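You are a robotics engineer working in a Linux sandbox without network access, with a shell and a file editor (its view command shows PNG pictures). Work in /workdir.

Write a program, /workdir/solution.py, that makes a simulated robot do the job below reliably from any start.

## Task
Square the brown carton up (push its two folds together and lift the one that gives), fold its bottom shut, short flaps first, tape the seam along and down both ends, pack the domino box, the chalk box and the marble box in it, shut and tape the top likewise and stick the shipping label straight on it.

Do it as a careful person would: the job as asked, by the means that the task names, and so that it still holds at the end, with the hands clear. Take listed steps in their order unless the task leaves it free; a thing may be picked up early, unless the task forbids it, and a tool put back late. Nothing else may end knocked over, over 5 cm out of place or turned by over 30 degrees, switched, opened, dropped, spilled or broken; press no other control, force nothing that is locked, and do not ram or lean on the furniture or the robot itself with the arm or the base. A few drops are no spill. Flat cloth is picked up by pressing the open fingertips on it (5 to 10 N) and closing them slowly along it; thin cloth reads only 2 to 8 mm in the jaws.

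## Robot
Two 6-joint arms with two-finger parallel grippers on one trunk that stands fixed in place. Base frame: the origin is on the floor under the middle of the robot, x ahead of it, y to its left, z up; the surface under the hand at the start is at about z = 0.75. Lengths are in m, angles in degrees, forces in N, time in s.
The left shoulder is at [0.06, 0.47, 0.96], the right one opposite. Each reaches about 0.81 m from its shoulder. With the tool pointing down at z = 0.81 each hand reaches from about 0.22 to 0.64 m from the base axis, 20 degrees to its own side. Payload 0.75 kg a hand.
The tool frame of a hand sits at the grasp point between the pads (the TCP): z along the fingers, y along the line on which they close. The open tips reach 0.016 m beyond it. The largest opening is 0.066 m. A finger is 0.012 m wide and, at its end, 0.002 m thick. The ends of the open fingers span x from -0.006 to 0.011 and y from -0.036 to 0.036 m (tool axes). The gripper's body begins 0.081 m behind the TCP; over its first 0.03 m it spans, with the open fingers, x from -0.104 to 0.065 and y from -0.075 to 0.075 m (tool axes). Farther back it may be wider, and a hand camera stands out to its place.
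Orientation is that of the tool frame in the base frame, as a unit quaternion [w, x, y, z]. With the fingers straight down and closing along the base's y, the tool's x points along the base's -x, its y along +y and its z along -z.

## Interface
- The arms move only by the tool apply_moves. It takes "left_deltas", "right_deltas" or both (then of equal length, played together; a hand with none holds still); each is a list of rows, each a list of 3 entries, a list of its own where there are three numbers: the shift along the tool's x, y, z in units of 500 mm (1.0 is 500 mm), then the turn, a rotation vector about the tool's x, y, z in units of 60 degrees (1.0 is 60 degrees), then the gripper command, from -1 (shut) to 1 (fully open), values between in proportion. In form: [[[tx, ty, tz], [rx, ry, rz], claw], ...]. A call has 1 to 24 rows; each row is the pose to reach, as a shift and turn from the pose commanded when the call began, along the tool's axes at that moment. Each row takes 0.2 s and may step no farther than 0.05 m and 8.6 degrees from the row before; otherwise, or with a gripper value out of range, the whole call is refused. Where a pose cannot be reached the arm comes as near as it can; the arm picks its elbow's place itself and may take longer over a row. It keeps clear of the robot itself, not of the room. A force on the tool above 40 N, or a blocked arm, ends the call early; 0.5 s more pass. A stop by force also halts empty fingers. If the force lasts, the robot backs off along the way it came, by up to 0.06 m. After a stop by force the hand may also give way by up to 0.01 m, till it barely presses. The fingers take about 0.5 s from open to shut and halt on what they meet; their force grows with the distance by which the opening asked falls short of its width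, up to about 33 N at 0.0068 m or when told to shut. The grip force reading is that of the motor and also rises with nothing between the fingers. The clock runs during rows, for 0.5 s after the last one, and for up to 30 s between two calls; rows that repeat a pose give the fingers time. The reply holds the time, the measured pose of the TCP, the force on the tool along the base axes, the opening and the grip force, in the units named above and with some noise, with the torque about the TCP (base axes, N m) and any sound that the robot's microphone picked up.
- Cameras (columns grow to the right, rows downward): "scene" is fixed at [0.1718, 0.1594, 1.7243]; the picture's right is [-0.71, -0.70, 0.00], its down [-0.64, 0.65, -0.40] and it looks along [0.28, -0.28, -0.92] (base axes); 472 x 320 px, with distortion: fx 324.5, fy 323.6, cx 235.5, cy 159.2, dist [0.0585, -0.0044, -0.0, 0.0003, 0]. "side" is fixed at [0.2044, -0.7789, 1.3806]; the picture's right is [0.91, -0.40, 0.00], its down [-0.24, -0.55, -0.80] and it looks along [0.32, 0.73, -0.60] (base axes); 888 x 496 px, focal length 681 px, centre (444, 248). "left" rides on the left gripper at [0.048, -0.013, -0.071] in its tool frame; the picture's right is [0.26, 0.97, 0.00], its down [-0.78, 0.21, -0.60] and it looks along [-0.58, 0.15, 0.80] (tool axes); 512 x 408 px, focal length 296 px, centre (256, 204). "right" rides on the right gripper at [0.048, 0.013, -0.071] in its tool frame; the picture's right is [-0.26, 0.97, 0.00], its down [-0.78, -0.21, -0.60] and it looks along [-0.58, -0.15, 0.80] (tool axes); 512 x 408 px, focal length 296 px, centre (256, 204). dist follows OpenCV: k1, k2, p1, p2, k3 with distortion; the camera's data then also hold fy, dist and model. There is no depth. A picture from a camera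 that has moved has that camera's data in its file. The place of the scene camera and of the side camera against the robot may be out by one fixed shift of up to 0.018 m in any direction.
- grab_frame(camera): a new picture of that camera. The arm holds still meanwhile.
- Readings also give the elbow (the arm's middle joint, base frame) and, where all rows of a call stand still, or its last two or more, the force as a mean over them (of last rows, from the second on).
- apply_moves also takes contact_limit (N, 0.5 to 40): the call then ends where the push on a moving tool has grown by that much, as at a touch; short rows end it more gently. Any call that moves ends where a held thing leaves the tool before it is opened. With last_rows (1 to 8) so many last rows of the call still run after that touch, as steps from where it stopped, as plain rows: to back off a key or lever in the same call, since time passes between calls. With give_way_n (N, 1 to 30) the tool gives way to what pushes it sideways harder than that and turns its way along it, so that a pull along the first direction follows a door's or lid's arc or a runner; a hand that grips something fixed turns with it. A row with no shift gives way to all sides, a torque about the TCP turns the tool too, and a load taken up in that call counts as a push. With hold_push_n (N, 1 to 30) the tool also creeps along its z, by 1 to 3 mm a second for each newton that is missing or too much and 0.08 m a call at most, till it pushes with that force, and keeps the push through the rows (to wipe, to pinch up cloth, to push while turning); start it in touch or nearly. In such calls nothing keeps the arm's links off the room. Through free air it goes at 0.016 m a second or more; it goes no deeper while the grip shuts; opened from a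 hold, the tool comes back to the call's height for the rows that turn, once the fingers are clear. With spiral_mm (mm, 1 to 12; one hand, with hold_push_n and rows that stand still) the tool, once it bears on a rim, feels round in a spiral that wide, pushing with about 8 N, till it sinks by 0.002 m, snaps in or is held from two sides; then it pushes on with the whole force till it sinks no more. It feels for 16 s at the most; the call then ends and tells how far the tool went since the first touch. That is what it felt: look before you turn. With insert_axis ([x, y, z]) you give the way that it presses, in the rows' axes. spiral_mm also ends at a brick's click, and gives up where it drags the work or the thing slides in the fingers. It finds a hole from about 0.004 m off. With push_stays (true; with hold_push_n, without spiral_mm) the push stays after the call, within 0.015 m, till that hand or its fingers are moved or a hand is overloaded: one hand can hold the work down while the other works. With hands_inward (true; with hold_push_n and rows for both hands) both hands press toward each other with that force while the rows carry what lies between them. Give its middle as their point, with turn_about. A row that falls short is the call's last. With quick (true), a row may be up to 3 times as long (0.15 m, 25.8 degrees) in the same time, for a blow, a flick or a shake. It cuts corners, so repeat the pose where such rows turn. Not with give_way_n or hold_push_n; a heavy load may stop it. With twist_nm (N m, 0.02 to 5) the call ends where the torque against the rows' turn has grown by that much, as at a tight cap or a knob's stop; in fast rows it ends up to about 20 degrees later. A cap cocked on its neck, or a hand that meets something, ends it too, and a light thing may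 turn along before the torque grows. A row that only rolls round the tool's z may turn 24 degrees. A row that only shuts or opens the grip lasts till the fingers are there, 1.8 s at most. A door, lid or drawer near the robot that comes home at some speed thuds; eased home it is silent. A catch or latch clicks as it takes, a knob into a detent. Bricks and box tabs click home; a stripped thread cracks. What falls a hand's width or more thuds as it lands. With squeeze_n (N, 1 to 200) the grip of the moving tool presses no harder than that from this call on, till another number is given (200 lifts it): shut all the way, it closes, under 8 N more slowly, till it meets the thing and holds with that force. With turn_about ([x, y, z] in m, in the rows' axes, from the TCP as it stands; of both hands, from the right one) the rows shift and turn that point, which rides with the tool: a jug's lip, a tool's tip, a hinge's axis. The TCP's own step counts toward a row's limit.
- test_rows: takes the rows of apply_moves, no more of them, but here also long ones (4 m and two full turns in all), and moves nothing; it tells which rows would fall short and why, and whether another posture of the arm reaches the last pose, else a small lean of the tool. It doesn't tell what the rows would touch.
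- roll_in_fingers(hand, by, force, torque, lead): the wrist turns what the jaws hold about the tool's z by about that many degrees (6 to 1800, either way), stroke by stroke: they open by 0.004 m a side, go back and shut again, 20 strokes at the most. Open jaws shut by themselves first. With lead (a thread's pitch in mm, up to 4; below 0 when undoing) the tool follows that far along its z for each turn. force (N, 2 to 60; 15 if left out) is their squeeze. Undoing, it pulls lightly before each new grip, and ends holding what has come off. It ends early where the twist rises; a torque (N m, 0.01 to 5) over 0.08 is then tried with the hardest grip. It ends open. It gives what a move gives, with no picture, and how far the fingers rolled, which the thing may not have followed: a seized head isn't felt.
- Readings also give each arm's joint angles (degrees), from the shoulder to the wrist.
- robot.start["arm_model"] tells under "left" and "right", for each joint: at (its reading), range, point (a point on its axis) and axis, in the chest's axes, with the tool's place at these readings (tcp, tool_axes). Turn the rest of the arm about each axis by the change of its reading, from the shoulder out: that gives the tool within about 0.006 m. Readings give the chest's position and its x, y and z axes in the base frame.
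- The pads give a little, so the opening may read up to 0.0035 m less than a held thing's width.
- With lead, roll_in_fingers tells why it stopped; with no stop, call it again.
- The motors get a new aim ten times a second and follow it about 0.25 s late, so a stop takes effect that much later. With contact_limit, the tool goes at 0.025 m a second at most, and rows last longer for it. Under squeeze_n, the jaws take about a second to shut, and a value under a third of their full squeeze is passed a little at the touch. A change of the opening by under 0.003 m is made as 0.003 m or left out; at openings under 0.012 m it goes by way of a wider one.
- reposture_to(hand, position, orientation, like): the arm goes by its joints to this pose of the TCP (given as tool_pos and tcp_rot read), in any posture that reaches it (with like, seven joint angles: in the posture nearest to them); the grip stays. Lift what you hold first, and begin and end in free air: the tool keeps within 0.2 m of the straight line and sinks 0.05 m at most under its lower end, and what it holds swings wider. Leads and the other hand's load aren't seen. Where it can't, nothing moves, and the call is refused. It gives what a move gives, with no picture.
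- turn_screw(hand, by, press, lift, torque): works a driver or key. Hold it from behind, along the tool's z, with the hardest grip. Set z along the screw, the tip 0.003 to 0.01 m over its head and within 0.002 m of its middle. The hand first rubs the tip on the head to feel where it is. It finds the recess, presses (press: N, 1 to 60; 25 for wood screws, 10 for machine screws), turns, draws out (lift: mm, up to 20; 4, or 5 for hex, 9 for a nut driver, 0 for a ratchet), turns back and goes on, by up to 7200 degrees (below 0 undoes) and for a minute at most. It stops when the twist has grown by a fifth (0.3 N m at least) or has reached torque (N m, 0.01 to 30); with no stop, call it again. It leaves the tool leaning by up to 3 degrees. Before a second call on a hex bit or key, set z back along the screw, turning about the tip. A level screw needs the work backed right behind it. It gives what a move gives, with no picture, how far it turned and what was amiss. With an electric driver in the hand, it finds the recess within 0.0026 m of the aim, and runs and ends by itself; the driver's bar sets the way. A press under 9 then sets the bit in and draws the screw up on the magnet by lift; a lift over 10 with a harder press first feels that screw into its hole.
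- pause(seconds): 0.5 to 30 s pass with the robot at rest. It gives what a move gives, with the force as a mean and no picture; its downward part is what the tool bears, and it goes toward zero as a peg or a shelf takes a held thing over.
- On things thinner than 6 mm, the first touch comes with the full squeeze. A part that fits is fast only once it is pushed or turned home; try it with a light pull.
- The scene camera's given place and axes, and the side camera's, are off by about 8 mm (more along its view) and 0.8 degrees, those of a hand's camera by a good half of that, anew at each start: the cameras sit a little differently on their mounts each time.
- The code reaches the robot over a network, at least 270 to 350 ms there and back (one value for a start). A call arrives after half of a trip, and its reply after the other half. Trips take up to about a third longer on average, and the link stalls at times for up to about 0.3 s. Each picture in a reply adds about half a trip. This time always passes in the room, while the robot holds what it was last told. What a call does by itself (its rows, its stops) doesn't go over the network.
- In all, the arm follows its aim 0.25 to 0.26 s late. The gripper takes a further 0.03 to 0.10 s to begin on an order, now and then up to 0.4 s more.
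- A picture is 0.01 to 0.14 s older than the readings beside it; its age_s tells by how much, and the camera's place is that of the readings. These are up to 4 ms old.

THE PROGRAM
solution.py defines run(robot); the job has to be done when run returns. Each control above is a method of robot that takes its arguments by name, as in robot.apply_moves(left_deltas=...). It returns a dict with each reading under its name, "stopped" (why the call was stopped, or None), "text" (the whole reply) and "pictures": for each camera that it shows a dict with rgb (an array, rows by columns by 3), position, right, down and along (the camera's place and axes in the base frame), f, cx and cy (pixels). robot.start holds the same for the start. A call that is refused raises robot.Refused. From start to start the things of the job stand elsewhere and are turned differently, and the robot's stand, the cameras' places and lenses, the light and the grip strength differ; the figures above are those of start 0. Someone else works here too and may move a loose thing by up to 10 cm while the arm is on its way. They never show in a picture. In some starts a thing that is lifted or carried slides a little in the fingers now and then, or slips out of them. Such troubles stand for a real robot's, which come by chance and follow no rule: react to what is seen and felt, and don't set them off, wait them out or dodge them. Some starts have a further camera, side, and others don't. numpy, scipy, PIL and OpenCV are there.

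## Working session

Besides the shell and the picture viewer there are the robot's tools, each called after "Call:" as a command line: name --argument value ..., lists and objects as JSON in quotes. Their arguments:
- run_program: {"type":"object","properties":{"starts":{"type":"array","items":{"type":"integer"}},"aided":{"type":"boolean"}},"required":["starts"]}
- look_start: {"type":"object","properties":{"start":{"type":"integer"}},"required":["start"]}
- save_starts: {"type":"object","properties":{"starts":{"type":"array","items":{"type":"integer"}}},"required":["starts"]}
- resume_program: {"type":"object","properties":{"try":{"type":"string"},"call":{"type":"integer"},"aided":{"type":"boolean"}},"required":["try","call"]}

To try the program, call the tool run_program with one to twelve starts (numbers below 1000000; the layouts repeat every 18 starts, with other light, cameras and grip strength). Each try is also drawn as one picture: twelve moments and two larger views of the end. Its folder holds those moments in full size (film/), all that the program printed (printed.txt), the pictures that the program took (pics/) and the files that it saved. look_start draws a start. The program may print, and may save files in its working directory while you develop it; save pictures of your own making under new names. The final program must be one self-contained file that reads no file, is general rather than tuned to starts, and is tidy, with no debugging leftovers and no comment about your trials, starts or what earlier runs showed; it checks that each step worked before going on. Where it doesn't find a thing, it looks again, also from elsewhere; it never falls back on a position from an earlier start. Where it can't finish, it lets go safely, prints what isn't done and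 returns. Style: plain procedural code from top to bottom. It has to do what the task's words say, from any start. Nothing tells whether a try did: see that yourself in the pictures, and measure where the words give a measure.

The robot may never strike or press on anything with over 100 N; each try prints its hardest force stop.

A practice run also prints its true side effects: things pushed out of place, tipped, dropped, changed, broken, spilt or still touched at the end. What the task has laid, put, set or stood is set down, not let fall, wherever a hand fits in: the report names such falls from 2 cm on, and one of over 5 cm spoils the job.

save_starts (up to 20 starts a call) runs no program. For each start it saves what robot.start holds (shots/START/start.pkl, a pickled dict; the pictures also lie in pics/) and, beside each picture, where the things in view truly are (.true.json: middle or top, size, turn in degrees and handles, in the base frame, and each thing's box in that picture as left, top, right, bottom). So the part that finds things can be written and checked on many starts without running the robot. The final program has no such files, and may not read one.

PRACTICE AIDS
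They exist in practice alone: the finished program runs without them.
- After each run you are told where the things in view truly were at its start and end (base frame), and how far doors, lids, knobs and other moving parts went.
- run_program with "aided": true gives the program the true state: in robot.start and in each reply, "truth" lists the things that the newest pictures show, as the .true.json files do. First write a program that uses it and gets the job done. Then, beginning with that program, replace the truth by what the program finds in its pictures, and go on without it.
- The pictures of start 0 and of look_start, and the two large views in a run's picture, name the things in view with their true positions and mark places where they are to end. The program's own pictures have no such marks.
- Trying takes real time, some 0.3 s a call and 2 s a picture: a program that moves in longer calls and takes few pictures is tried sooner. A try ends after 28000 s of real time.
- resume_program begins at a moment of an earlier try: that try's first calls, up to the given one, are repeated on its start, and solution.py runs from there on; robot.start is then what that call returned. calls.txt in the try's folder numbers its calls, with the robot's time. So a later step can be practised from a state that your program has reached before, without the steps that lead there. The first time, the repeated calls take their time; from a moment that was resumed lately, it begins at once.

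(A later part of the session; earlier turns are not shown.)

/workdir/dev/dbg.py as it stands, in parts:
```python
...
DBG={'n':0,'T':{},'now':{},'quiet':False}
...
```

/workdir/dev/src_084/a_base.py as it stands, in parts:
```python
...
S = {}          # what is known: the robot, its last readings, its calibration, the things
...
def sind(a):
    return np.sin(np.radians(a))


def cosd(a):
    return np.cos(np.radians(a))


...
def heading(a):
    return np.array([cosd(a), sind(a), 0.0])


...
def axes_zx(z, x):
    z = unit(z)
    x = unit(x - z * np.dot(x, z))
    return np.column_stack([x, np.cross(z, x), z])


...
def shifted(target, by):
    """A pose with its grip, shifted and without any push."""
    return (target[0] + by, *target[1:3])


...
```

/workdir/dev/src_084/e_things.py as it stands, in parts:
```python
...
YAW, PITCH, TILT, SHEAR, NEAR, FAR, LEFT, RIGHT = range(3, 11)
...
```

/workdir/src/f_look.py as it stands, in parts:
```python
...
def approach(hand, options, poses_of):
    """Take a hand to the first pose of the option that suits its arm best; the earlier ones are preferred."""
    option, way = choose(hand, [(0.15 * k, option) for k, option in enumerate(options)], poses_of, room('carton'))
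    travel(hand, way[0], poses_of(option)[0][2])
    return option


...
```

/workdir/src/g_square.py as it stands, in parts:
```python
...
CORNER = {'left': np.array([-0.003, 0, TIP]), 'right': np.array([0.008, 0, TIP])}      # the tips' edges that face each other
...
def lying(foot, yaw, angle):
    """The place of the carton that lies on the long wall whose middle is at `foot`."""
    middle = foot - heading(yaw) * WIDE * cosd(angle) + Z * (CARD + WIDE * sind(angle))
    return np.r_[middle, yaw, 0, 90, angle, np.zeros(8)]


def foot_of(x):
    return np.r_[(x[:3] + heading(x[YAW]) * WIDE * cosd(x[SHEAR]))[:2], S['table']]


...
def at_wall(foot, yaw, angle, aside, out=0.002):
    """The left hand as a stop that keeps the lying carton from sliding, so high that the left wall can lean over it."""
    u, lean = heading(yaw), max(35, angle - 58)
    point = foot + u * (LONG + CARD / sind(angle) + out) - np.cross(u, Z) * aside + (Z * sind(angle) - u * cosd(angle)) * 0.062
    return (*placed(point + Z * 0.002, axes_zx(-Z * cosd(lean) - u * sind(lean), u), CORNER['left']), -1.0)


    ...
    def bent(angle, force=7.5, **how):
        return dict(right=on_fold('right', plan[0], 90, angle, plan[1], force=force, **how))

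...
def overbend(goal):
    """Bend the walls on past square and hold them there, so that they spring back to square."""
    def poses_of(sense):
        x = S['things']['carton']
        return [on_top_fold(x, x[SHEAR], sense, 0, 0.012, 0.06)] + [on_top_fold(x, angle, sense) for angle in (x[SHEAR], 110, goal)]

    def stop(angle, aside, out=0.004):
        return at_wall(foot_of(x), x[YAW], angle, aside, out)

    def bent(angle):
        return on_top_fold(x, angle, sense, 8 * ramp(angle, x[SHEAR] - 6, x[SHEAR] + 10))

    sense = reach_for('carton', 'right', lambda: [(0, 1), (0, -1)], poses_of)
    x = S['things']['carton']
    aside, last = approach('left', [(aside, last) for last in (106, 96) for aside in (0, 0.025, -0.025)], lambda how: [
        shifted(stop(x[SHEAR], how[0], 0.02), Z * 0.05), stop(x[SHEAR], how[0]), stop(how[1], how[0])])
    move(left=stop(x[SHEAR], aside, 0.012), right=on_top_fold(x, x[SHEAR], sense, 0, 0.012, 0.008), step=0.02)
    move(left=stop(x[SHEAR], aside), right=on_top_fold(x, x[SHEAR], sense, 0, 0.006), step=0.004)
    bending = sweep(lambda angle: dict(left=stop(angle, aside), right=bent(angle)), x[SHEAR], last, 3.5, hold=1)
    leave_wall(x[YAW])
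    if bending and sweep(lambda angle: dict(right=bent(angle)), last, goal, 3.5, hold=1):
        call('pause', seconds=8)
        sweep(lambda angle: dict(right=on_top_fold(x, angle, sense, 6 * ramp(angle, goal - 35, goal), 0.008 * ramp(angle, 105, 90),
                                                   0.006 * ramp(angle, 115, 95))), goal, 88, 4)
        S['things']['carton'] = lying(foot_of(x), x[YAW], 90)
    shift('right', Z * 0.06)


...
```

Call:
run_program --starts '[5,0,1,3]' --aided true

```text
start 5: the program ran to its end; ended at 217 s after 99 calls; force stops 0; side effects: none; picture: runs/086_start5/film.png
truly, at the start (base frame, m): brown carton middle [0.494, -0.171, 0.752], turned -60.0 degrees; domino box middle [0.432, 0.07, 0.773], turned -87.0 degrees; brown carton inside top [0.455, -0.193, 0.828], turned -60.0 degrees; chalk box middle [0.524, 0.055, 0.77], turned -80.0 degrees; marble box middle [0.517, 0.164, 0.778], turned -76.0 degrees; shipping label middle [0.645, 0.093, 0.831], turned -84.0 degrees; brown carton front bottom flap middle [0.417, -0.215, 0.752], turned to 0.0 degrees (shut 90.0, open 0.0); brown carton left bottom flap middle [0.403, -0.183, 0.758], turned to 0.0 degrees (shut 90.0, open 0.0); brown carton back bottom flap middle [0.492, -0.345, 0.761], turned to 0.0 degrees (shut 90.0, open 0.0); brown carton left wall middle [0.477, -0.14, 0.758], turned to 2.0 degrees (shut 90.0, open 0.0); brown carton right bottom flap middle [0.513, -0.374, 0.754], turned to -0.0 degrees (shut 90.0, open 0.0); brown carton back wall middle [0.569, -0.301, 0.761], turned to 178.0 degrees (shut 90.0, open 0.0); brown carton left top flap middle [0.55, -0.098, 0.758], turned to 0.0 degrees (shut 90.0, open 0.0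); brown carton front top flap middle [0.571, -0.127, 0.752], turned to 0.0 degrees (shut 90.0, open 0.0); black packing board middle [0.542, 0.117, 0.753], turned -84.0 degrees; brown carton back top flap middle [0.646, -0.256, 0.761], turned to 0.0 degrees (shut 90.0, open 0.0)
truly, at the end (base frame, m): domino box middle [0.432, 0.07, 0.773], turned -87.0 degrees; brown carton inside top [0.366, -0.277, 0.828], turned -89.0 degrees; chalk box middle [0.524, 0.055, 0.77], turned -80.0 degrees; marble box middle [0.517, 0.164, 0.778], turned -76.0 degrees; shipping label middle [0.645, 0.093, 0.831], turned -84.0 degrees; brown carton back bottom flap middle [0.322, -0.304, 0.903], turned to 0.1 degrees (shut 90.0, open 0.0); brown carton back wall middle [0.411, -0.302, 0.903], turned to 100.2 degrees (shut 90.0, open 0.0); brown carton right bottom flap middle [0.328, -0.402, 0.827], turned to -0.0 degrees (shut 90.0, open 0.0); brown carton right wall middle [0.413, -0.401, 0.827], turned to 79.8 degrees (shut 90.0, open 0.0); brown carton back top flap middle [0.5, -0.301, 0.903], turned to 0.1 degrees (shut 90.0, open 0.0); brown carton left bottom flap middle [0.324, -0.179, 0.828], turned to 0.0 degrees (shut 90.0, open 0.0); brown carton front bottom flap middle [0.322, -0.278, 0.752], turned to 0.0 degrees (shut 90.0, open 0.0); brown carton right top flap middle [0.498, -0.399, 0.827], turned to -0.0 degrees (shut 90.0, open 0.0); brown carton left wall middle [0.409, -0.177, 0.828], turned to 79.8 degrees (shut 90.0, open 0.0); brown carton left top flap middle [0.494, -0.176, 0.828], turned to 0.0 degrees (shut 90.0, open 0.0); brown carton front top flap middle [0.5, -0.274, 0.752], turned to 0.1 degrees (shut 90.0, open 0.0)
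truly, parts that move: brown carton front bottom flap turns from 90 (shut) to 0 (open) degrees: 0 at the start, 0 to 0.1 on the way, 0 at the end; brown carton left bottom flap turns from 90 (shut) to 0 (open) degrees: 0 at the start, 0 to 0 on the way, 0 at the end; brown carton back bottom flap turns from 90 (shut) to 0 (open) degrees: 0 at the start, 0 to 0.1 on the way, 0.1 at the end; brown carton left wall turns from 90 (shut) to 0 (open) degrees: 2 at the start, 2 to 128.1 on the way, 79.8 at the end; brown carton right bottom flap turns from 90 (shut) to 0 (open) degrees: -0 at the start, -0 to -0 on the way, -0 at the end; brown carton back wall turns from 90 (shut) to 0 (open) degrees: 178 at the start, 51.9 to 178 on the way, 100.2 at the end; brown carton left top flap turns from 90 (shut) to 0 (open) degrees: 0 at the start, 0 to 0 on the way, 0 at the end; brown carton front top flap turns from 90 (shut) to 0 (open) degrees: 0 at the start, 0 to 0.1 on the way, 0.1 at the end
FAILED Failed('the left arm has no room or no reach') [('square_up', 1394), ('overbend', 1374), ('approach', 1160), ('choose', 649)] 95
Not done: squaring the carton up; shutting and taping the bottom; packing the boxes; shutting and taping the top; sticking the label on. Reason: the left arm has no room or no reach.

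start 0: the program ran to its end; ended at 1358 s after 594 calls; force stops 0; side effects: none; picture: runs/086_start0/film.png
truly, at the start (base frame, m): brown carton middle [0.44, -0.107, 0.752], turned -120.0 degrees; domino box middle [0.322, 0.154, 0.773], turned -97.0 degrees; brown carton inside top [0.402, -0.085, 0.828], turned -120.0 degrees; chalk box middle [0.41, 0.123, 0.77], turned -90.0 degrees; marble box middle [0.423, 0.232, 0.778], turned -86.0 degrees; shipping label middle [0.537, 0.139, 0.831], turned -94.0 degrees; black packing board middle [0.439, 0.181, 0.753], turned -94.0 degrees; brown carton front bottom flap middle [0.363, -0.063, 0.752], turned to 0.0 degrees (shut 90.0, open 0.0); label feeder middle [0.563, 0.137, 0.793], turned -94.0 degrees; brown carton left bottom flap middle [0.384, -0.035, 0.758], turned to 0.0 degrees (shut 90.0, open 0.0); brown carton back bottom flap middle [0.289, -0.193, 0.761], turned to 0.0 degrees (shut 90.0, open 0.0); brown carton left wall middle [0.458, -0.077, 0.758], turned to 2.0 degrees (shut 90.0, open 0.0); brown carton back wall middle [0.366, -0.237, 0.761], turned to 178.0 degrees (shut 90.0, open 0.0); brown carton right bottom flap middle [0.275, -0.226, 0.754], turned to -0.0 degrees (shut 90.0, open 0.0); brown carton right wall middle [0.348, -0.268, 0.754], turned to 2.0 degrees (shut 90.0, open 0.0); brown carton left top flap middle [0.531, -0.119, 0.758], turned to 0.0 degrees (shut 90.0, open 0.0)
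truly, at the end (base frame, m): brown carton middle [0.378, -0.224, 0.802], turned 158.0 degrees; domino box middle [0.377, -0.14, 0.774], turned -22.0 degrees; brown carton inside top [0.406, -0.153, 0.758], turned 158.0 degrees; chalk box middle [0.373, -0.139, 0.805], turned -22.0 degrees; marble box middle [0.473, -0.178, 0.78], turned 158.0 degrees; shipping label middle [0.414, -0.124, 0.855], turned -109.0 degrees; brown carton front top flap middle [0.392, -0.188, 0.853], turned to 90.2 degrees (shut 90.0, open 0.0); brown carton right top flap middle [0.336, -0.123, 0.849], turned to 89.9 degrees (shut 90.0, open 0.0); brown carton left top flap middle [0.472, -0.18, 0.849], turned to 89.9 degrees (shut 90.0, open 0.0); red tape gun middle [0.431, -0.52, 0.785], turned 14.0 degrees; brown carton back top flap middle [0.416, -0.115, 0.853], turned to 90.2 degrees (shut 90.0, open 0.0); brown carton right wall middle [0.3, -0.11, 0.802], turned to 88.2 degrees (shut 90.0, open 0.0); brown carton front bottom flap middle [0.392, -0.188, 0.752], turned to 90.0 degrees (shut 90.0, open 0.0); green side board middle [0.414, -0.54, 0.753], turned -90.0 degrees; brown carton left wall middle [0.508, -0.193, 0.802], turned to 88.2 degrees (shut 90.0, open 0.0); brown carton right bottom flap middle [0.336, -0.123, 0.755], turned to 89.7 degrees (shut 90.0, open 0.0)
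truly, parts that move: brown carton front bottom flap turns from 90 (shut) to 0 (open) degrees: 0 at the start, -1.4 to 90.3 on the way, 90 at the end; brown carton left bottom flap turns from 90 (shut) to 0 (open) degrees: 0 at the start, 0 to 104.9 on the way, 89.7 at the end; brown carton back bottom flap turns from 90 (shut) to 0 (open) degrees: 0 at the start, -1.5 to 90.3 on the way, 90 at the end; brown carton left wall turns from 90 (shut) to 0 (open) degrees: 2 at the start, 2 to 135 on the way, 88.2 at the end; brown carton back wall turns from 90 (shut) to 0 (open) degrees: 178 at the start, 45 to 178 on the way, 91.8 at the end; brown carton right bottom flap turns from 90 (shut) to 0 (open) degrees: -0 at the start, -0 to 107.7 on the way, 89.7 at the end; brown carton right wall turns from 90 (shut) to 0 (open) degrees: 2 at the start, 2 to 135 on the way, 88.2 at the end; brown carton left top flap turns from 90 (shut) to 0 (open) degrees: 0 at the start, 0 to 104.2 on the way, 89.9 at the end
The carton is packed, taped and labelled.

start 1: the program ran to its end; ended at 1258 s after 570 calls; force stops 0; side effects: none; picture: runs/086_start1/film.png
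truly, at the start (base frame, m): domino box middle [0.273, 0.247, 0.773], turned -98.0 degrees; brown carton inside top [0.317, -0.008, 0.828], turned -90.0 degrees; chalk box middle [0.361, 0.214, 0.77], turned -91.0 degrees; marble box middle [0.375, 0.323, 0.778], turned -87.0 degrees; shipping label middle [0.487, 0.228, 0.831], turned -95.0 degrees; brown carton left wall middle [0.362, 0.027, 0.758], turned to 2.0 degrees (shut 90.0, open 0.0); brown carton front bottom flap middle [0.273, -0.009, 0.752], turned to 0.0 degrees (shut 90.0, open 0.0); brown carton left bottom flap middle [0.277, 0.027, 0.758], turned to 0.0 degrees (shut 90.0, open 0.0); brown carton back wall middle [0.363, -0.158, 0.761], turned to 178.0 degrees (shut 90.0, open 0.0); brown carton front top flap middle [0.451, -0.008, 0.752], turned to 0.0 degrees (shut 90.0, open 0.0); brown carton left top flap middle [0.447, 0.028, 0.758], turned to 0.0 degrees (shut 90.0, open 0.0); brown carton back bottom flap middle [0.274, -0.158, 0.761], turned to 0.0 degrees (shut 90.0, open 0.0); brown carton back top flap middle [0.452, -0.157, 0.761], turned to 0.0 degrees (shut 90.0, open 0.0); black packing board middle [0.391, 0.272, 0.753], turned -95.0 degrees; brown carton right wall middle [0.363, -0.193, 0.754], turned to 2.0 degrees (shut 90.0, open 0.0); brown carton right bottom flap middle [0.278, -0.194, 0.754], turned to -0.0 degrees (shut 90.0, open 0.0)
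truly, at the end (base frame, m): brown carton middle [0.411, -0.081, 0.802], turned -19.0 degrees; brown carton inside top [0.386, -0.154, 0.758], turned -19.0 degrees; chalk box middle [0.354, -0.143, 0.805], turned 162.0 degrees; marble box middle [0.458, -0.18, 0.78], turned -109.0 degrees; shipping label middle [0.395, -0.125, 0.855], turned -107.0 degrees; brown carton back top flap middle [0.376, -0.191, 0.853], turned to 90.3 degrees (shut 90.0, open 0.0); red tape gun middle [0.37, -0.385, 0.785], turned 10.0 degrees; brown carton back wall middle [0.363, -0.227, 0.802], turned to 91.1 degrees (shut 90.0, open 0.0); green side board middle [0.359, -0.403, 0.753], turned -90.0 degrees; brown carton left top flap middle [0.318, -0.13, 0.849], turned to 90.0 degrees (shut 90.0, open 0.0); black packing board middle [0.391, 0.271, 0.753], turned -95.0 degrees; brown carton right top flap middle [0.456, -0.179, 0.849], turned to 90.0 degrees (shut 90.0, open 0.0); brown carton front top flap middle [0.398, -0.117, 0.853], turned to 90.3 degrees (shut 90.0, open 0.0); brown carton left wall middle [0.281, -0.118, 0.802], turned to 88.9 degrees (shut 90.0, open 0.0); brown carton back bottom flap middle [0.376, -0.191, 0.752], turned to 90.0 degrees (shut 90.0, open 0.0); brown carton right wall middle [0.493, -0.191, 0.802], turned to 88.9 degrees (shut 90.0, open 0.0)
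truly, parts that move: brown carton left wall turns from 90 (shut) to 0 (open) degrees: 2 at the start, 2 to 131.8 on the way, 88.9 at the end; brown carton front bottom flap turns from 90 (shut) to 0 (open) degrees: 0 at the start, -1.5 to 90.3 on the way, 90 at the end; brown carton left bottom flap turns from 90 (shut) to 0 (open) degrees: 0 at the start, 0 to 105.8 on the way, 89.7 at the end; brown carton back wall turns from 90 (shut) to 0 (open) degrees: 178 at the start, 48.2 to 178 on the way, 91.1 at the end; brown carton front top flap turns from 90 (shut) to 0 (open) degrees: 0 at the start, -60.8 to 90.3 on the way, 90.3 at the end; brown carton left top flap turns from 90 (shut) to 0 (open) degrees: 0 at the start, 0 to 104.7 on the way, 90 at the end; brown carton back bottom flap turns from 90 (shut) to 0 (open) degrees: 0 at the start, -1.7 to 90.3 on the way, 90 at the end; brown carton back top flap turns from 90 (shut) to 0 (open) degrees: 0 at the start, -69.2 to 90.3 on the way, 90.3 at the end
The carton is packed, taped and labelled.

start 3: the program ran to its end; ended at 1303 s after 571 calls; force stops 0; side effects: none; picture: runs/086_start3/film.png
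truly, at the start (base frame, m): domino box middle [0.393, 0.176, 0.773], turned -86.0 degrees; brown carton inside top [0.384, -0.052, 0.828], turned -98.0 degrees; chalk box middle [0.485, 0.162, 0.77], turned -79.0 degrees; marble box middle [0.477, 0.272, 0.778], turned -75.0 degrees; shipping label middle [0.606, 0.201, 0.831], turned -83.0 degrees; brown carton back bottom flap middle [0.32, -0.194, 0.761], turned to 0.0 degrees (shut 90.0, open 0.0); brown carton front bottom flap middle [0.341, -0.046, 0.752], turned to 0.0 degrees (shut 90.0, open 0.0); black packing board middle [0.503, 0.224, 0.753], turned -83.0 degrees; brown carton left bottom flap middle [0.349, -0.011, 0.758], turned to 0.0 degrees (shut 90.0, open 0.0); brown carton back wall middle [0.408, -0.206, 0.761], turned to 178.0 degrees (shut 90.0, open 0.0); brown carton right bottom flap middle [0.319, -0.229, 0.754], turned to -0.0 degrees (shut 90.0, open 0.0); brown carton left wall middle [0.433, -0.023, 0.758], turned to 2.0 degrees (shut 90.0, open 0.0); brown carton right wall middle [0.403, -0.241, 0.754], turned to 2.0 degrees (shut 90.0, open 0.0); label feeder middle [0.632, 0.204, 0.793], turned -83.0 degrees; brown carton back top flap middle [0.496, -0.218, 0.761], turned to 0.0 degrees (shut 90.0, open 0.0); brown carton front top flap middle [0.517, -0.07, 0.752], turned to 0.0 degrees (shut 90.0, open 0.0)
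truly, at the end (base frame, m): brown carton middle [0.421, -0.086, 0.802], turned -22.0 degrees; domino box middle [0.363, -0.144, 0.774], turned -22.0 degrees; brown carton inside top [0.393, -0.158, 0.758], turned -22.0 degrees; chalk box middle [0.359, -0.145, 0.805], turned -21.0 degrees; marble box middle [0.46, -0.186, 0.78], turned -111.0 degrees; shipping label middle [0.401, -0.129, 0.855], turned -110.0 degrees; brown carton back top flap middle [0.376, -0.193, 0.853], turned to 90.2 degrees (shut 90.0, open 0.0); brown carton back wall middle [0.362, -0.228, 0.802], turned to 89.1 degrees (shut 90.0, open 0.0); brown carton left top flap middle [0.323, -0.131, 0.849], turned to 90.0 degrees (shut 90.0, open 0.0); brown carton right top flap middle [0.46, -0.184, 0.849], turned to 90.0 degrees (shut 90.0, open 0.0); brown carton front top flap middle [0.407, -0.122, 0.853], turned to 90.3 degrees (shut 90.0, open 0.0); brown carton back bottom flap middle [0.376, -0.193, 0.752], turned to 90.0 degrees (shut 90.0, open 0.0); brown carton left wall middle [0.288, -0.116, 0.802], turned to 90.9 degrees (shut 90.0, open 0.0); red tape gun middle [0.48, -0.452, 0.785], turned 11.0 degrees; green side board middle [0.463, -0.469, 0.753], turned -90.0 degrees; brown carton right wall middle [0.495, -0.199, 0.802], turned to 90.9 degrees (shut 90.0, open 0.0)
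truly, parts that move: brown carton back bottom flap turns from 90 (shut) to 0 (open) degrees: 0 at the start, -2.2 to 90.3 on the way, 90 at the end; brown carton front bottom flap turns from 90 (shut) to 0 (open) degrees: 0 at the start, 0 to 90.3 on the way, 90 at the end; brown carton left bottom flap turns from 90 (shut) to 0 (open) degrees: 0 at the start, 0 to 103.4 on the way, 89.7 at the end; brown carton back wall turns from 90 (shut) to 0 (open) degrees: 178 at the start, 45 to 178 on the way, 89.1 at the end; brown carton right bottom flap turns from 90 (shut) to 0 (open) degrees: -0 at the start, -0 to 111.8 on the way, 89.7 at the end; brown carton left wall turns from 90 (shut) to 0 (open) degrees: 2 at the start, 2 to 135 on the way, 90.9 at the end; brown carton right wall turns from 90 (shut) to 0 (open) degrees: 2 at the start, 2 to 135 on the way, 90.9 at the end; brown carton back top flap turns from 90 (shut) to 0 (open) degrees: 0 at the start, -65 to 90.3 on the way, 90.2 at the end
The carton is packed, taped and labelled.
```

```bash
cd /workdir; for s in 0 1 3; do echo == $s; grep -v "see_carton\|set_box\|take_gun\|put_gun" runs/086_start$s/log.txt | cut -c1-190; done; tail -4 runs/086_start5/log.txt
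```

```text
== 0
38 survey [ 397 -181  756] [59  0 90  2  0  0  0  0] C[ 403 -173  756] y60.1 up[ 0  0 90] th2 
52 slide_flat [ 0.395 -0.181  0.756 90.   ] [ 395 -175  756] [90  0 90  2  0  0  0  0] C[ 404 -167  756] y-89.3 up[ 0  0 90] th2 
69 folds_give (True, (0, 16, 0), 20)
78 open_carton [ 420 -215  824] [90  0 90 72  0  0  0  0] C[ 421 -214  828] y-89.5 up[ 0  0 90] th82 
100 overbend [ 412 -211  828] [91  0 90 90  0  0  0  0] C[ 422 -202  829] y-89.6 up[ 0  0 90] th93 
110 square_up [ 416 -210  825] [90  0 90 92  0  0  0  0] C[ 422 -202  829] y-89.5 up[ 0  0 90] th93 
127 stand_carton [ 388 -155  874] [-23   0   0  94   0   0  -1   1] C[ 391 -147  876] y-22.1 up[  0 -90   0] th85 
127 stand_on_flaps [ 388 -155  874] [-23   0   0  94   0   0  -1   1] C[ 391 -147  876] y-22.1 up[  0 -90   0] th85 
136 fold_short_flaps [ 388 -155  874] [-23   0   0  94  90  90  -1   1] C[ 386 -147  876] y-24.0 up[  0 -90   0] th88 lbo=105 rbo=108
170 fold_long_flaps [ 388 -155  874] [-23   0   0  94  90  90  90  90] C[ 387 -147  876] y-23.6 up[  0 -90   0] th88 babo=90 fbo=90 lbo=90 rbo=90
189 see_gun [182.2  34.5 -20.1] piv -5.3  G piv-5 inp-0 tool[181  38  -8] carton[-151    9  137]
192 start_tape True  G piv-5 inp-6 tool[186  19  -6] carton[-126    2   46]
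231 tape_shown [82, 82, 83]
234 tape_shown [60, 59, 59]
234 tape_shown [63, 62, 63, 63, 65, 66, 65, 64, 64, 56, 55, 55, 56, 54, 56, 56, 54, 55, 60, 63, 59]
234 taped True
234 close_end [ 386 -156  874] [-24   0   0  94  90  90  90  90] C[ 387 -146  876] y-23.6 up[  0 -90   0] th88 babo=90 fbo=90 lbo=90 rbo=90
265 still_there carton
274 still_there carton
283 still_there carton
296 stand_carton [ 395 -262  799] [ 1  0  0 88  2 -3  1  0] C[ 401 -254  802] y2.8 up[ 0 90  0] th88 babo=90 rbo=90
296 turn_over [ 395 -262  799] [ 1  0  0 88  2 -3  1  0] C[ 401 -254  802] y2.8 up[ 0 90  0] th88 babo=90 rbo=90
413 pack [ 396 -265  800] [  1   0   0  88   2  -3 -28 -33] C[ 401 -257  802] y1.7 up[ 0 90  0] th88 babo=90 bat=-28 fbo=90 ft=-31 lbo=90
429 stand_carton [ 402 -162  801] [-23   0   0  88   0   1 -28 -32] C[ 406 -154  802] y-21.5 up[ 0 90  0] th88 babo=90 bat=-28 fbo=90 ft=-31 rbo=90
437 fold_short_flaps [ 402 -162  801] [-23   0   0  88  90  90 -28 -32] C[ 405 -152  802] y-21.7 up[ 0 90  0] th88 babo=90 bat=-28 fbo=90 ft=-31 lbo=90 lt=103 rbo=90 rt=105
472 fold_long_flaps [ 402 -162  801] [-23   0   0  88  90  90  90  90] C[ 404 -152  802] y-21.8 up[ 0 90  0] th88 babo=90 bat=90 fbo=90 ft=90 lt=90 rbo=90 rt=90
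491 see_gun [182.3  34.5 -15.6] piv -4.5  G piv-6 inp-0 tool[183  36 -10] carton[-150    9  133]
494 start_tape True  G piv-5 inp-7 tool[187  14  -7] carton[-128   -3   40]
536 tape_shown [76, 73, 77]
539 tape_shown [68, 69, 68]
539 tape_shown [62, 63, 64, 63, 64, 65, 64, 63, 63, 49, 49, 52, 52, 54, 54, 53, 55, 55, 58, 58, 58]
539 taped True
539 close_end [ 400 -160  799] [-23   0   0  88  90  90  90  90] C[ 404 -152  802] y-21.8 up[ 0 90  0] th88 bat=90 ft=90 lbo=90 lt=90 rbo=90 rt=90
554 see_label (array([ 0.0041,  0.0052, -1.083 ]), (array([-10.,  36., 131.]), -110.0, 28, [0.909, 0.956], 'C[ 404 -152  802] y-21.8 up[ 0'))
591 see_label (array([-0.0009, -0.003 ,  2.6393]), (array([ 2., 29., 53.]), -109.0, 0, [0.855, 0.855], 'C[ 404 -152  802] y-21.8 up[ 0'))
== 1
38 survey [363 -89 756] [90  0 90  2  0  0  0  0] C[362 -83 756] y-89.6 up[ 0  0 90] th2 
55 folds_give (True, (0, 16, 0), 20)
64 open_carton [ 420 -148  825] [90  0 90 72  0  0  0  0] C[ 415 -148  828] y90.0 up[ 0  0 90] th85 
75 square_up [ 414 -153  826] [89  0 90 85  0  0  0  0] C[ 415 -148  828] y-90.0 up[ 0  0 90] th85 
94 stand_carton [ 396 -163  872] [-21   0   0  97  -4   1  -2   1] C[ 395 -153  876] y-21.8 up[  0 -90   0] th84 
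94 stand_on_flaps [ 396 -163  872] [-21   0   0  97  -4   1  -2   1] C[ 395 -153  876] y-21.8 up[  0 -90   0] th84 
103 fold_short_flaps [ 396 -163  872] [-21   0   0  97  90  90  -2   1] C[ 394 -154  876] y-22.2 up[  0 -90   0] th89 lbo=106 rbo=107
138 fold_long_flaps [ 396 -163  872] [-21   0   0  97  90  90  90  90] C[ 396 -156  876] y-21.2 up[  0 -90   0] th89 babo=90 fbo=90 lbo=90 rbo=90
157 see_gun [183.5  34.5  -8.9] piv -2.1  G piv-2 inp-1 tool[183  37  -4] carton[-157   21  134]
160 start_tape True  G piv-2 inp-5 tool[186  24  -3] carton[-127    1   47]
202 tape_shown [76, 79, 80]
205 tape_shown [33, 34, 33]
205 tape_shown [41, 44, 44, 43, 44, 45, 45, 45, 43, 46, 49, 54, 54, 55, 54, 52, 52, 54, 55, 57, 57]
205 taped True
205 close_end [ 402 -164  874] [-22   0   0  97  90  90  90  90] C[ 398 -156  876] y-21.0 up[  0 -90   0] th89 babo=90 fbo=90 lbo=90 rbo=90
237 still_there carton
247 still_there carton
256 still_there carton
269 stand_carton [ 395 -200  802] [ 5  0  0 89  2  0 -1  2] C[ 397 -195  804] y5.8 up[ 0 88  2] th89 babo=90 lbo=90
269 turn_over [ 395 -200  802] [ 5  0  0 89  2  0 -1  2] C[ 397 -195  804] y5.8 up[ 0 88  2] th89 babo=90 lbo=90
384 pack [ 394 -200  801] [  5   0   0  89   2   0 -33 -32] C[ 397 -194  804] y5.6 up[ 0 88  2] th89 babo=90 bat=-34 fbo=90 ft=-29 rbo=90
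400 stand_carton [ 387 -160  801] [-20   0   0  89   1   0 -30 -32] C[ 388 -154  802] y-18.7 up[ 0 90  0] th89 bat=-31 ft=-29 lbo=90
408 fold_short_flaps [ 387 -160  801] [-20   0   0  89  90  90 -30 -32] C[ 387 -155  802] y-19.2 up[ 0 90  0] th89 babo=90 bat=-31 fbo=90 ft=-29 lbo=90 lt=105 rbo=90 rt=102
443 fold_long_flaps [ 387 -160  801] [-20   0   0  89  90  90  90  90] C[ 387 -155  802] y-19.2 up[ 0 90  0] th89 babo=90 bat=90 fbo=90 ft=90 lbo=90 lt=90 rt=90
456 still_there gun
471 see_gun [183.7  34.5 -18.5] piv -5.5  G piv-2 inp-1 tool[183  36  -4] carton[-150   17  134]
474 start_tape True  G piv-2 inp-7 tool[187  16  -4] carton[-125    8   45]
513 tape_shown [76, 79, 77]
516 tape_shown [53, 48, 49]
516 tape_shown [49, 49, 50, 51, 52, 52, 55, 57, 43, 46, 47, 49, 49, 50, 51, 52, 51, 51, 51, 54, 57]
516 taped True
516 close_end [ 386 -160  799] [-20   0   0  89  90  90  90  90] C[ 387 -154  802] y-19.2 up[ 0 90  0] th89 bat=90 ft=90 lt=90 rbo=90 rt=90
531 see_label (array([ 0.0018,  0.0019, -2.0399]), (array([ -6.,  32., 131.]), -109.0, 28, [0.91, 0.956], 'C[ 387 -154  802] y-19.3 up[ 0'))
568 see_label (array([ 0.0001, -0.0025,  1.8378]), (array([ 2., 30., 53.]), -107.0, 0, [0.854, 0.855], 'C[ 387 -154  802] y-19.2 up[ 0'))
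== 3
38 survey [ 422 -140  758] [81  0 90  2  0  0  0  0] C[ 418 -132  756] y82.0 up[ 0  0 90] th2 
55 folds_give (True, (0, 16, 0), 20)
64 open_carton [ 420 -173  827] [90  0 90 72  0  0  0  0] C[ 418 -173  828] y-88.9 up[ 0  0 90] th84 
88 overbend [ 417 -169  830] [91  0 90 90  0  0  0  0] C[ 416 -163  829] y-89.8 up[ 0  0 90] th93 
99 square_up [ 413 -168  830] [89  0 90 92  0  0  0  0] C[ 416 -163  829] y-89.8 up[ 0  0 90] th93 
117 stand_carton [ 396 -161  878] [-22   0   0  90   0  -1   0   0] C[ 397 -155  876] y-21.1 up[  0 -90   0] th90 
117 stand_on_flaps [ 396 -161  878] [-22   0   0  90   0  -1   0   0] C[ 397 -155  876] y-21.1 up[  0 -90   0] th90 
126 fold_short_flaps [ 396 -161  878] [-22   0   0  90  90  90   0   0] C[ 395 -153  876] y-21.1 up[  0 -90   0] th90 lbo=103 rbo=105
161 fold_long_flaps [ 396 -161  878] [-22   0   0  90  90  90  90  90] C[ 394 -156  876] y-21.8 up[  0 -90   0] th91 babo=90 fbo=90 lbo=90 rbo=90
180 see_gun [183.9  34.5 -12.8] piv -4.0  G piv-4 inp-1 tool[188  35  -8] carton[-154   15  133]
183 start_tape True  G piv-4 inp-6 tool[192  17  -8] carton[-126   -1   43]
223 tape_shown [73, 71, 73]
226 tape_shown [60, 59, 59]
226 tape_shown [62, 62, 62, 63, 64, 62, 63, 63, 45, 46, 47, 46, 46, 46, 45, 43, 41, 43, 46, 48, 50]
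226 taped True
226 close_end [ 395 -160  877] [-23   0   0  90  90  90  90  90] C[ 394 -155  876] y-21.9 up[  0 -90   0] th91 babo=90 fbo=90 lbo=90 rbo=90
263 stand_carton [ 396 -251  803] [ 0  0  0 92  2 -2  2  0] C[ 397 -246  802] y1.0 up[ 0 90  0] th91 babo=90 fbo=90 lbo=90
263 turn_over [ 396 -251  803] [ 0  0  0 92  2 -2  2  0] C[ 397 -246  802] y1.0 up[ 0 90  0] th91 babo=90 fbo=90 lbo=90
381 pack [ 393 -252  803] [ -1   0   0  92   2  -2 -31 -32] C[ 396 -247  802] y0.5 up[ 0 90  0] th91 babo=90 bat=-32 fbo=90 ft=-30 rbo=90
397 stand_carton [ 393 -162  804] [-22   0   0  91  -1   1 -30 -31] C[ 393 -157  802] y-21.2 up[ 0 90  0] th91 babo=90 bat=-31 fbo=90 ft=-29 lbo=90
405 fold_short_flaps [ 393 -162  804] [-22   0   0  91  90  90 -30 -31] C[ 392 -158  802] y-21.6 up[ 0 90  0] th91 babo=90 bat=-31 fbo=90 ft=-29 lbo=90 lt=104 rbo=90 rt=103
440 fold_long_flaps [ 393 -162  804] [-22   0   0  91  90  90  90  90] C[ 392 -157  802] y-21.8 up[ 0 90  0] th91 babo=90 bat=90 fbo=90 ft=90 lbo=90 lt=90 rt=90
453 still_there gun
468 see_gun [183.6  34.5 -13.3] piv -4.7  G piv-5 inp-1 tool[188  34 -10] carton[-154   15  132]
471 start_tape True  G piv-4 inp-7 tool[192  15  -8] carton[-126   -1   42]
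513 tape_shown [72, 71, 72]
516 tape_shown [68, 69, 69]
516 tape_shown [63, 63, 64, 64, 63, 64, 63, 63, 63, 41, 42, 44, 45, 45, 45, 45, 50, 53, 53, 54, 57]
516 taped True
516 close_end [ 392 -162  804] [-23   0   0  91  90  90  90  90] C[ 392 -157  802] y-21.8 up[ 0 90  0] th91 bat=90 ft=90 lbo=90 lt=90 rbo=90 rt=90
531 see_label (array([ 0.0018,  0.0035, -1.5265]), (array([ -7.,  29., 132.]), -112.0, 28, [0.911, 0.958], 'C[ 392 -157  802] y-21.8 up[ 0'))
568 see_label (array([-0.0021, -0.0032,  1.604 ]), (array([ 2., 30., 53.]), -110.0, 0, [0.854, 0.855], 'C[ 391 -157  802] y-21.7 up[ 0'))
56 slide_flat [ 0.39  -0.255  0.757 90.   ] [ 390 -249  757] [90  0 90  2  0  0  0  0] C[ 401 -249  756] y89.5 up[ 0  0 90] th2 
73 folds_give (True, (0.035, 16, 0), 20)
82 open_carton [ 410 -278  826] [90  0 90 72  0  0  0  0] C[ 411 -289  827] y-88.9 up[ 0  0 90] th80 
92 see_carton [ 404 -287  829] [92  0 90 78  0  0  0  0] C[ 411 -289  827] y-88.9 up[ 0  0 90] th80 
```

View /workdir/runs/086_start0/film.png

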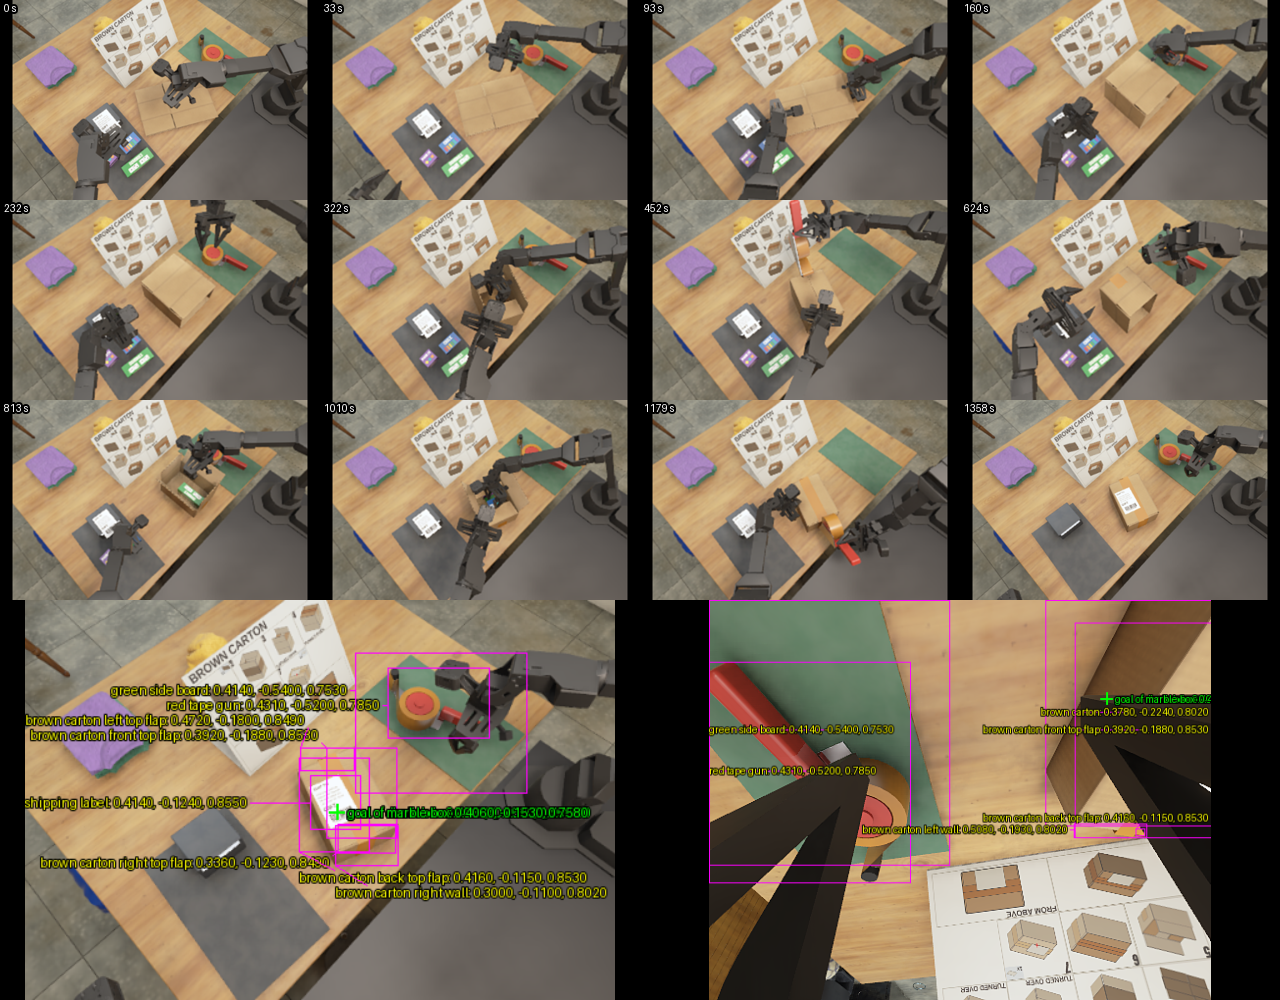

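```bash
cd /workdir && python - <<'E'
p='src/g_square.py'; s=open(p).read()
s=s.replace("    u, lean = heading(yaw), max(35, angle - 58)\n","    u = heading(yaw)\n").replace("axes_zx(-Z * cosd(lean) - u * sind(lean), u), CORNER['left']), -1.0)","axes_zx(-Z * cosd(50) - u * sind(50), u), CORNER['left']), -1.0)")
s=s.replace("""    aside, last = approach('left', [(aside, last) for last in (106, 96) for aside in (0, 0.025, -0.025)], lambda how: [
        shifted(stop(x[SHEAR], how[0], 0.02), Z * 0.05), stop(x[SHEAR], how[0]), stop(how[1], how[0])])
""","""    aside = approach('left', (0, 0.02, -0.02, 0.036), lambda aside: [
        shifted(stop(x[SHEAR], aside, 0.02), Z * 0.05), stop(x[SHEAR], aside), stop(106, aside)])
""").replace("x[SHEAR], last, 3.5","x[SHEAR], 106, 3.5").replace("right=bent(angle)), last, goal","right=bent(angle)), 106, goal")
open(p,'w').write(s)
E
cat > dev/e66.py <<'E'
def stages():
    DBG['worst']={}
    x=S['things']['carton']
    for dy in (0,-0.02,-0.04,-0.06,-0.08):
        for th in (56,78):
            S['things']['carton']=lying(foot_of(x)+Y*dy,x[YAW],th)
            try: overbend(138); say(dy,th,'ok',{k:(round(v[0]),v[1]) for k,v in DBG['worst'].items()})
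            except Failed as e: say(dy,th,e)
E
python dev/dry.py e66.py 086_start5:failed | cut -c1-200
```

```text
086_start5
0 56 ok {'lim': (7, 'overbend:205')}
0 78 ok {'lim': (7, 'overbend:205')}
-0.02 56 the left arm has no room or no reach
-0.02 78 ok {'lim': (7, 'overbend:205')}
-0.04 56 the left arm has no room or no reach
-0.04 78 the left arm has no room or no reach
-0.06 56 the left arm has no room or no reach
-0.06 78 the left arm has no room or no reach
-0.08 56 the left arm has no room or no reach
-0.08 78 the left arm has no room or no reach
    ok, robot time 74 cpu 0
```

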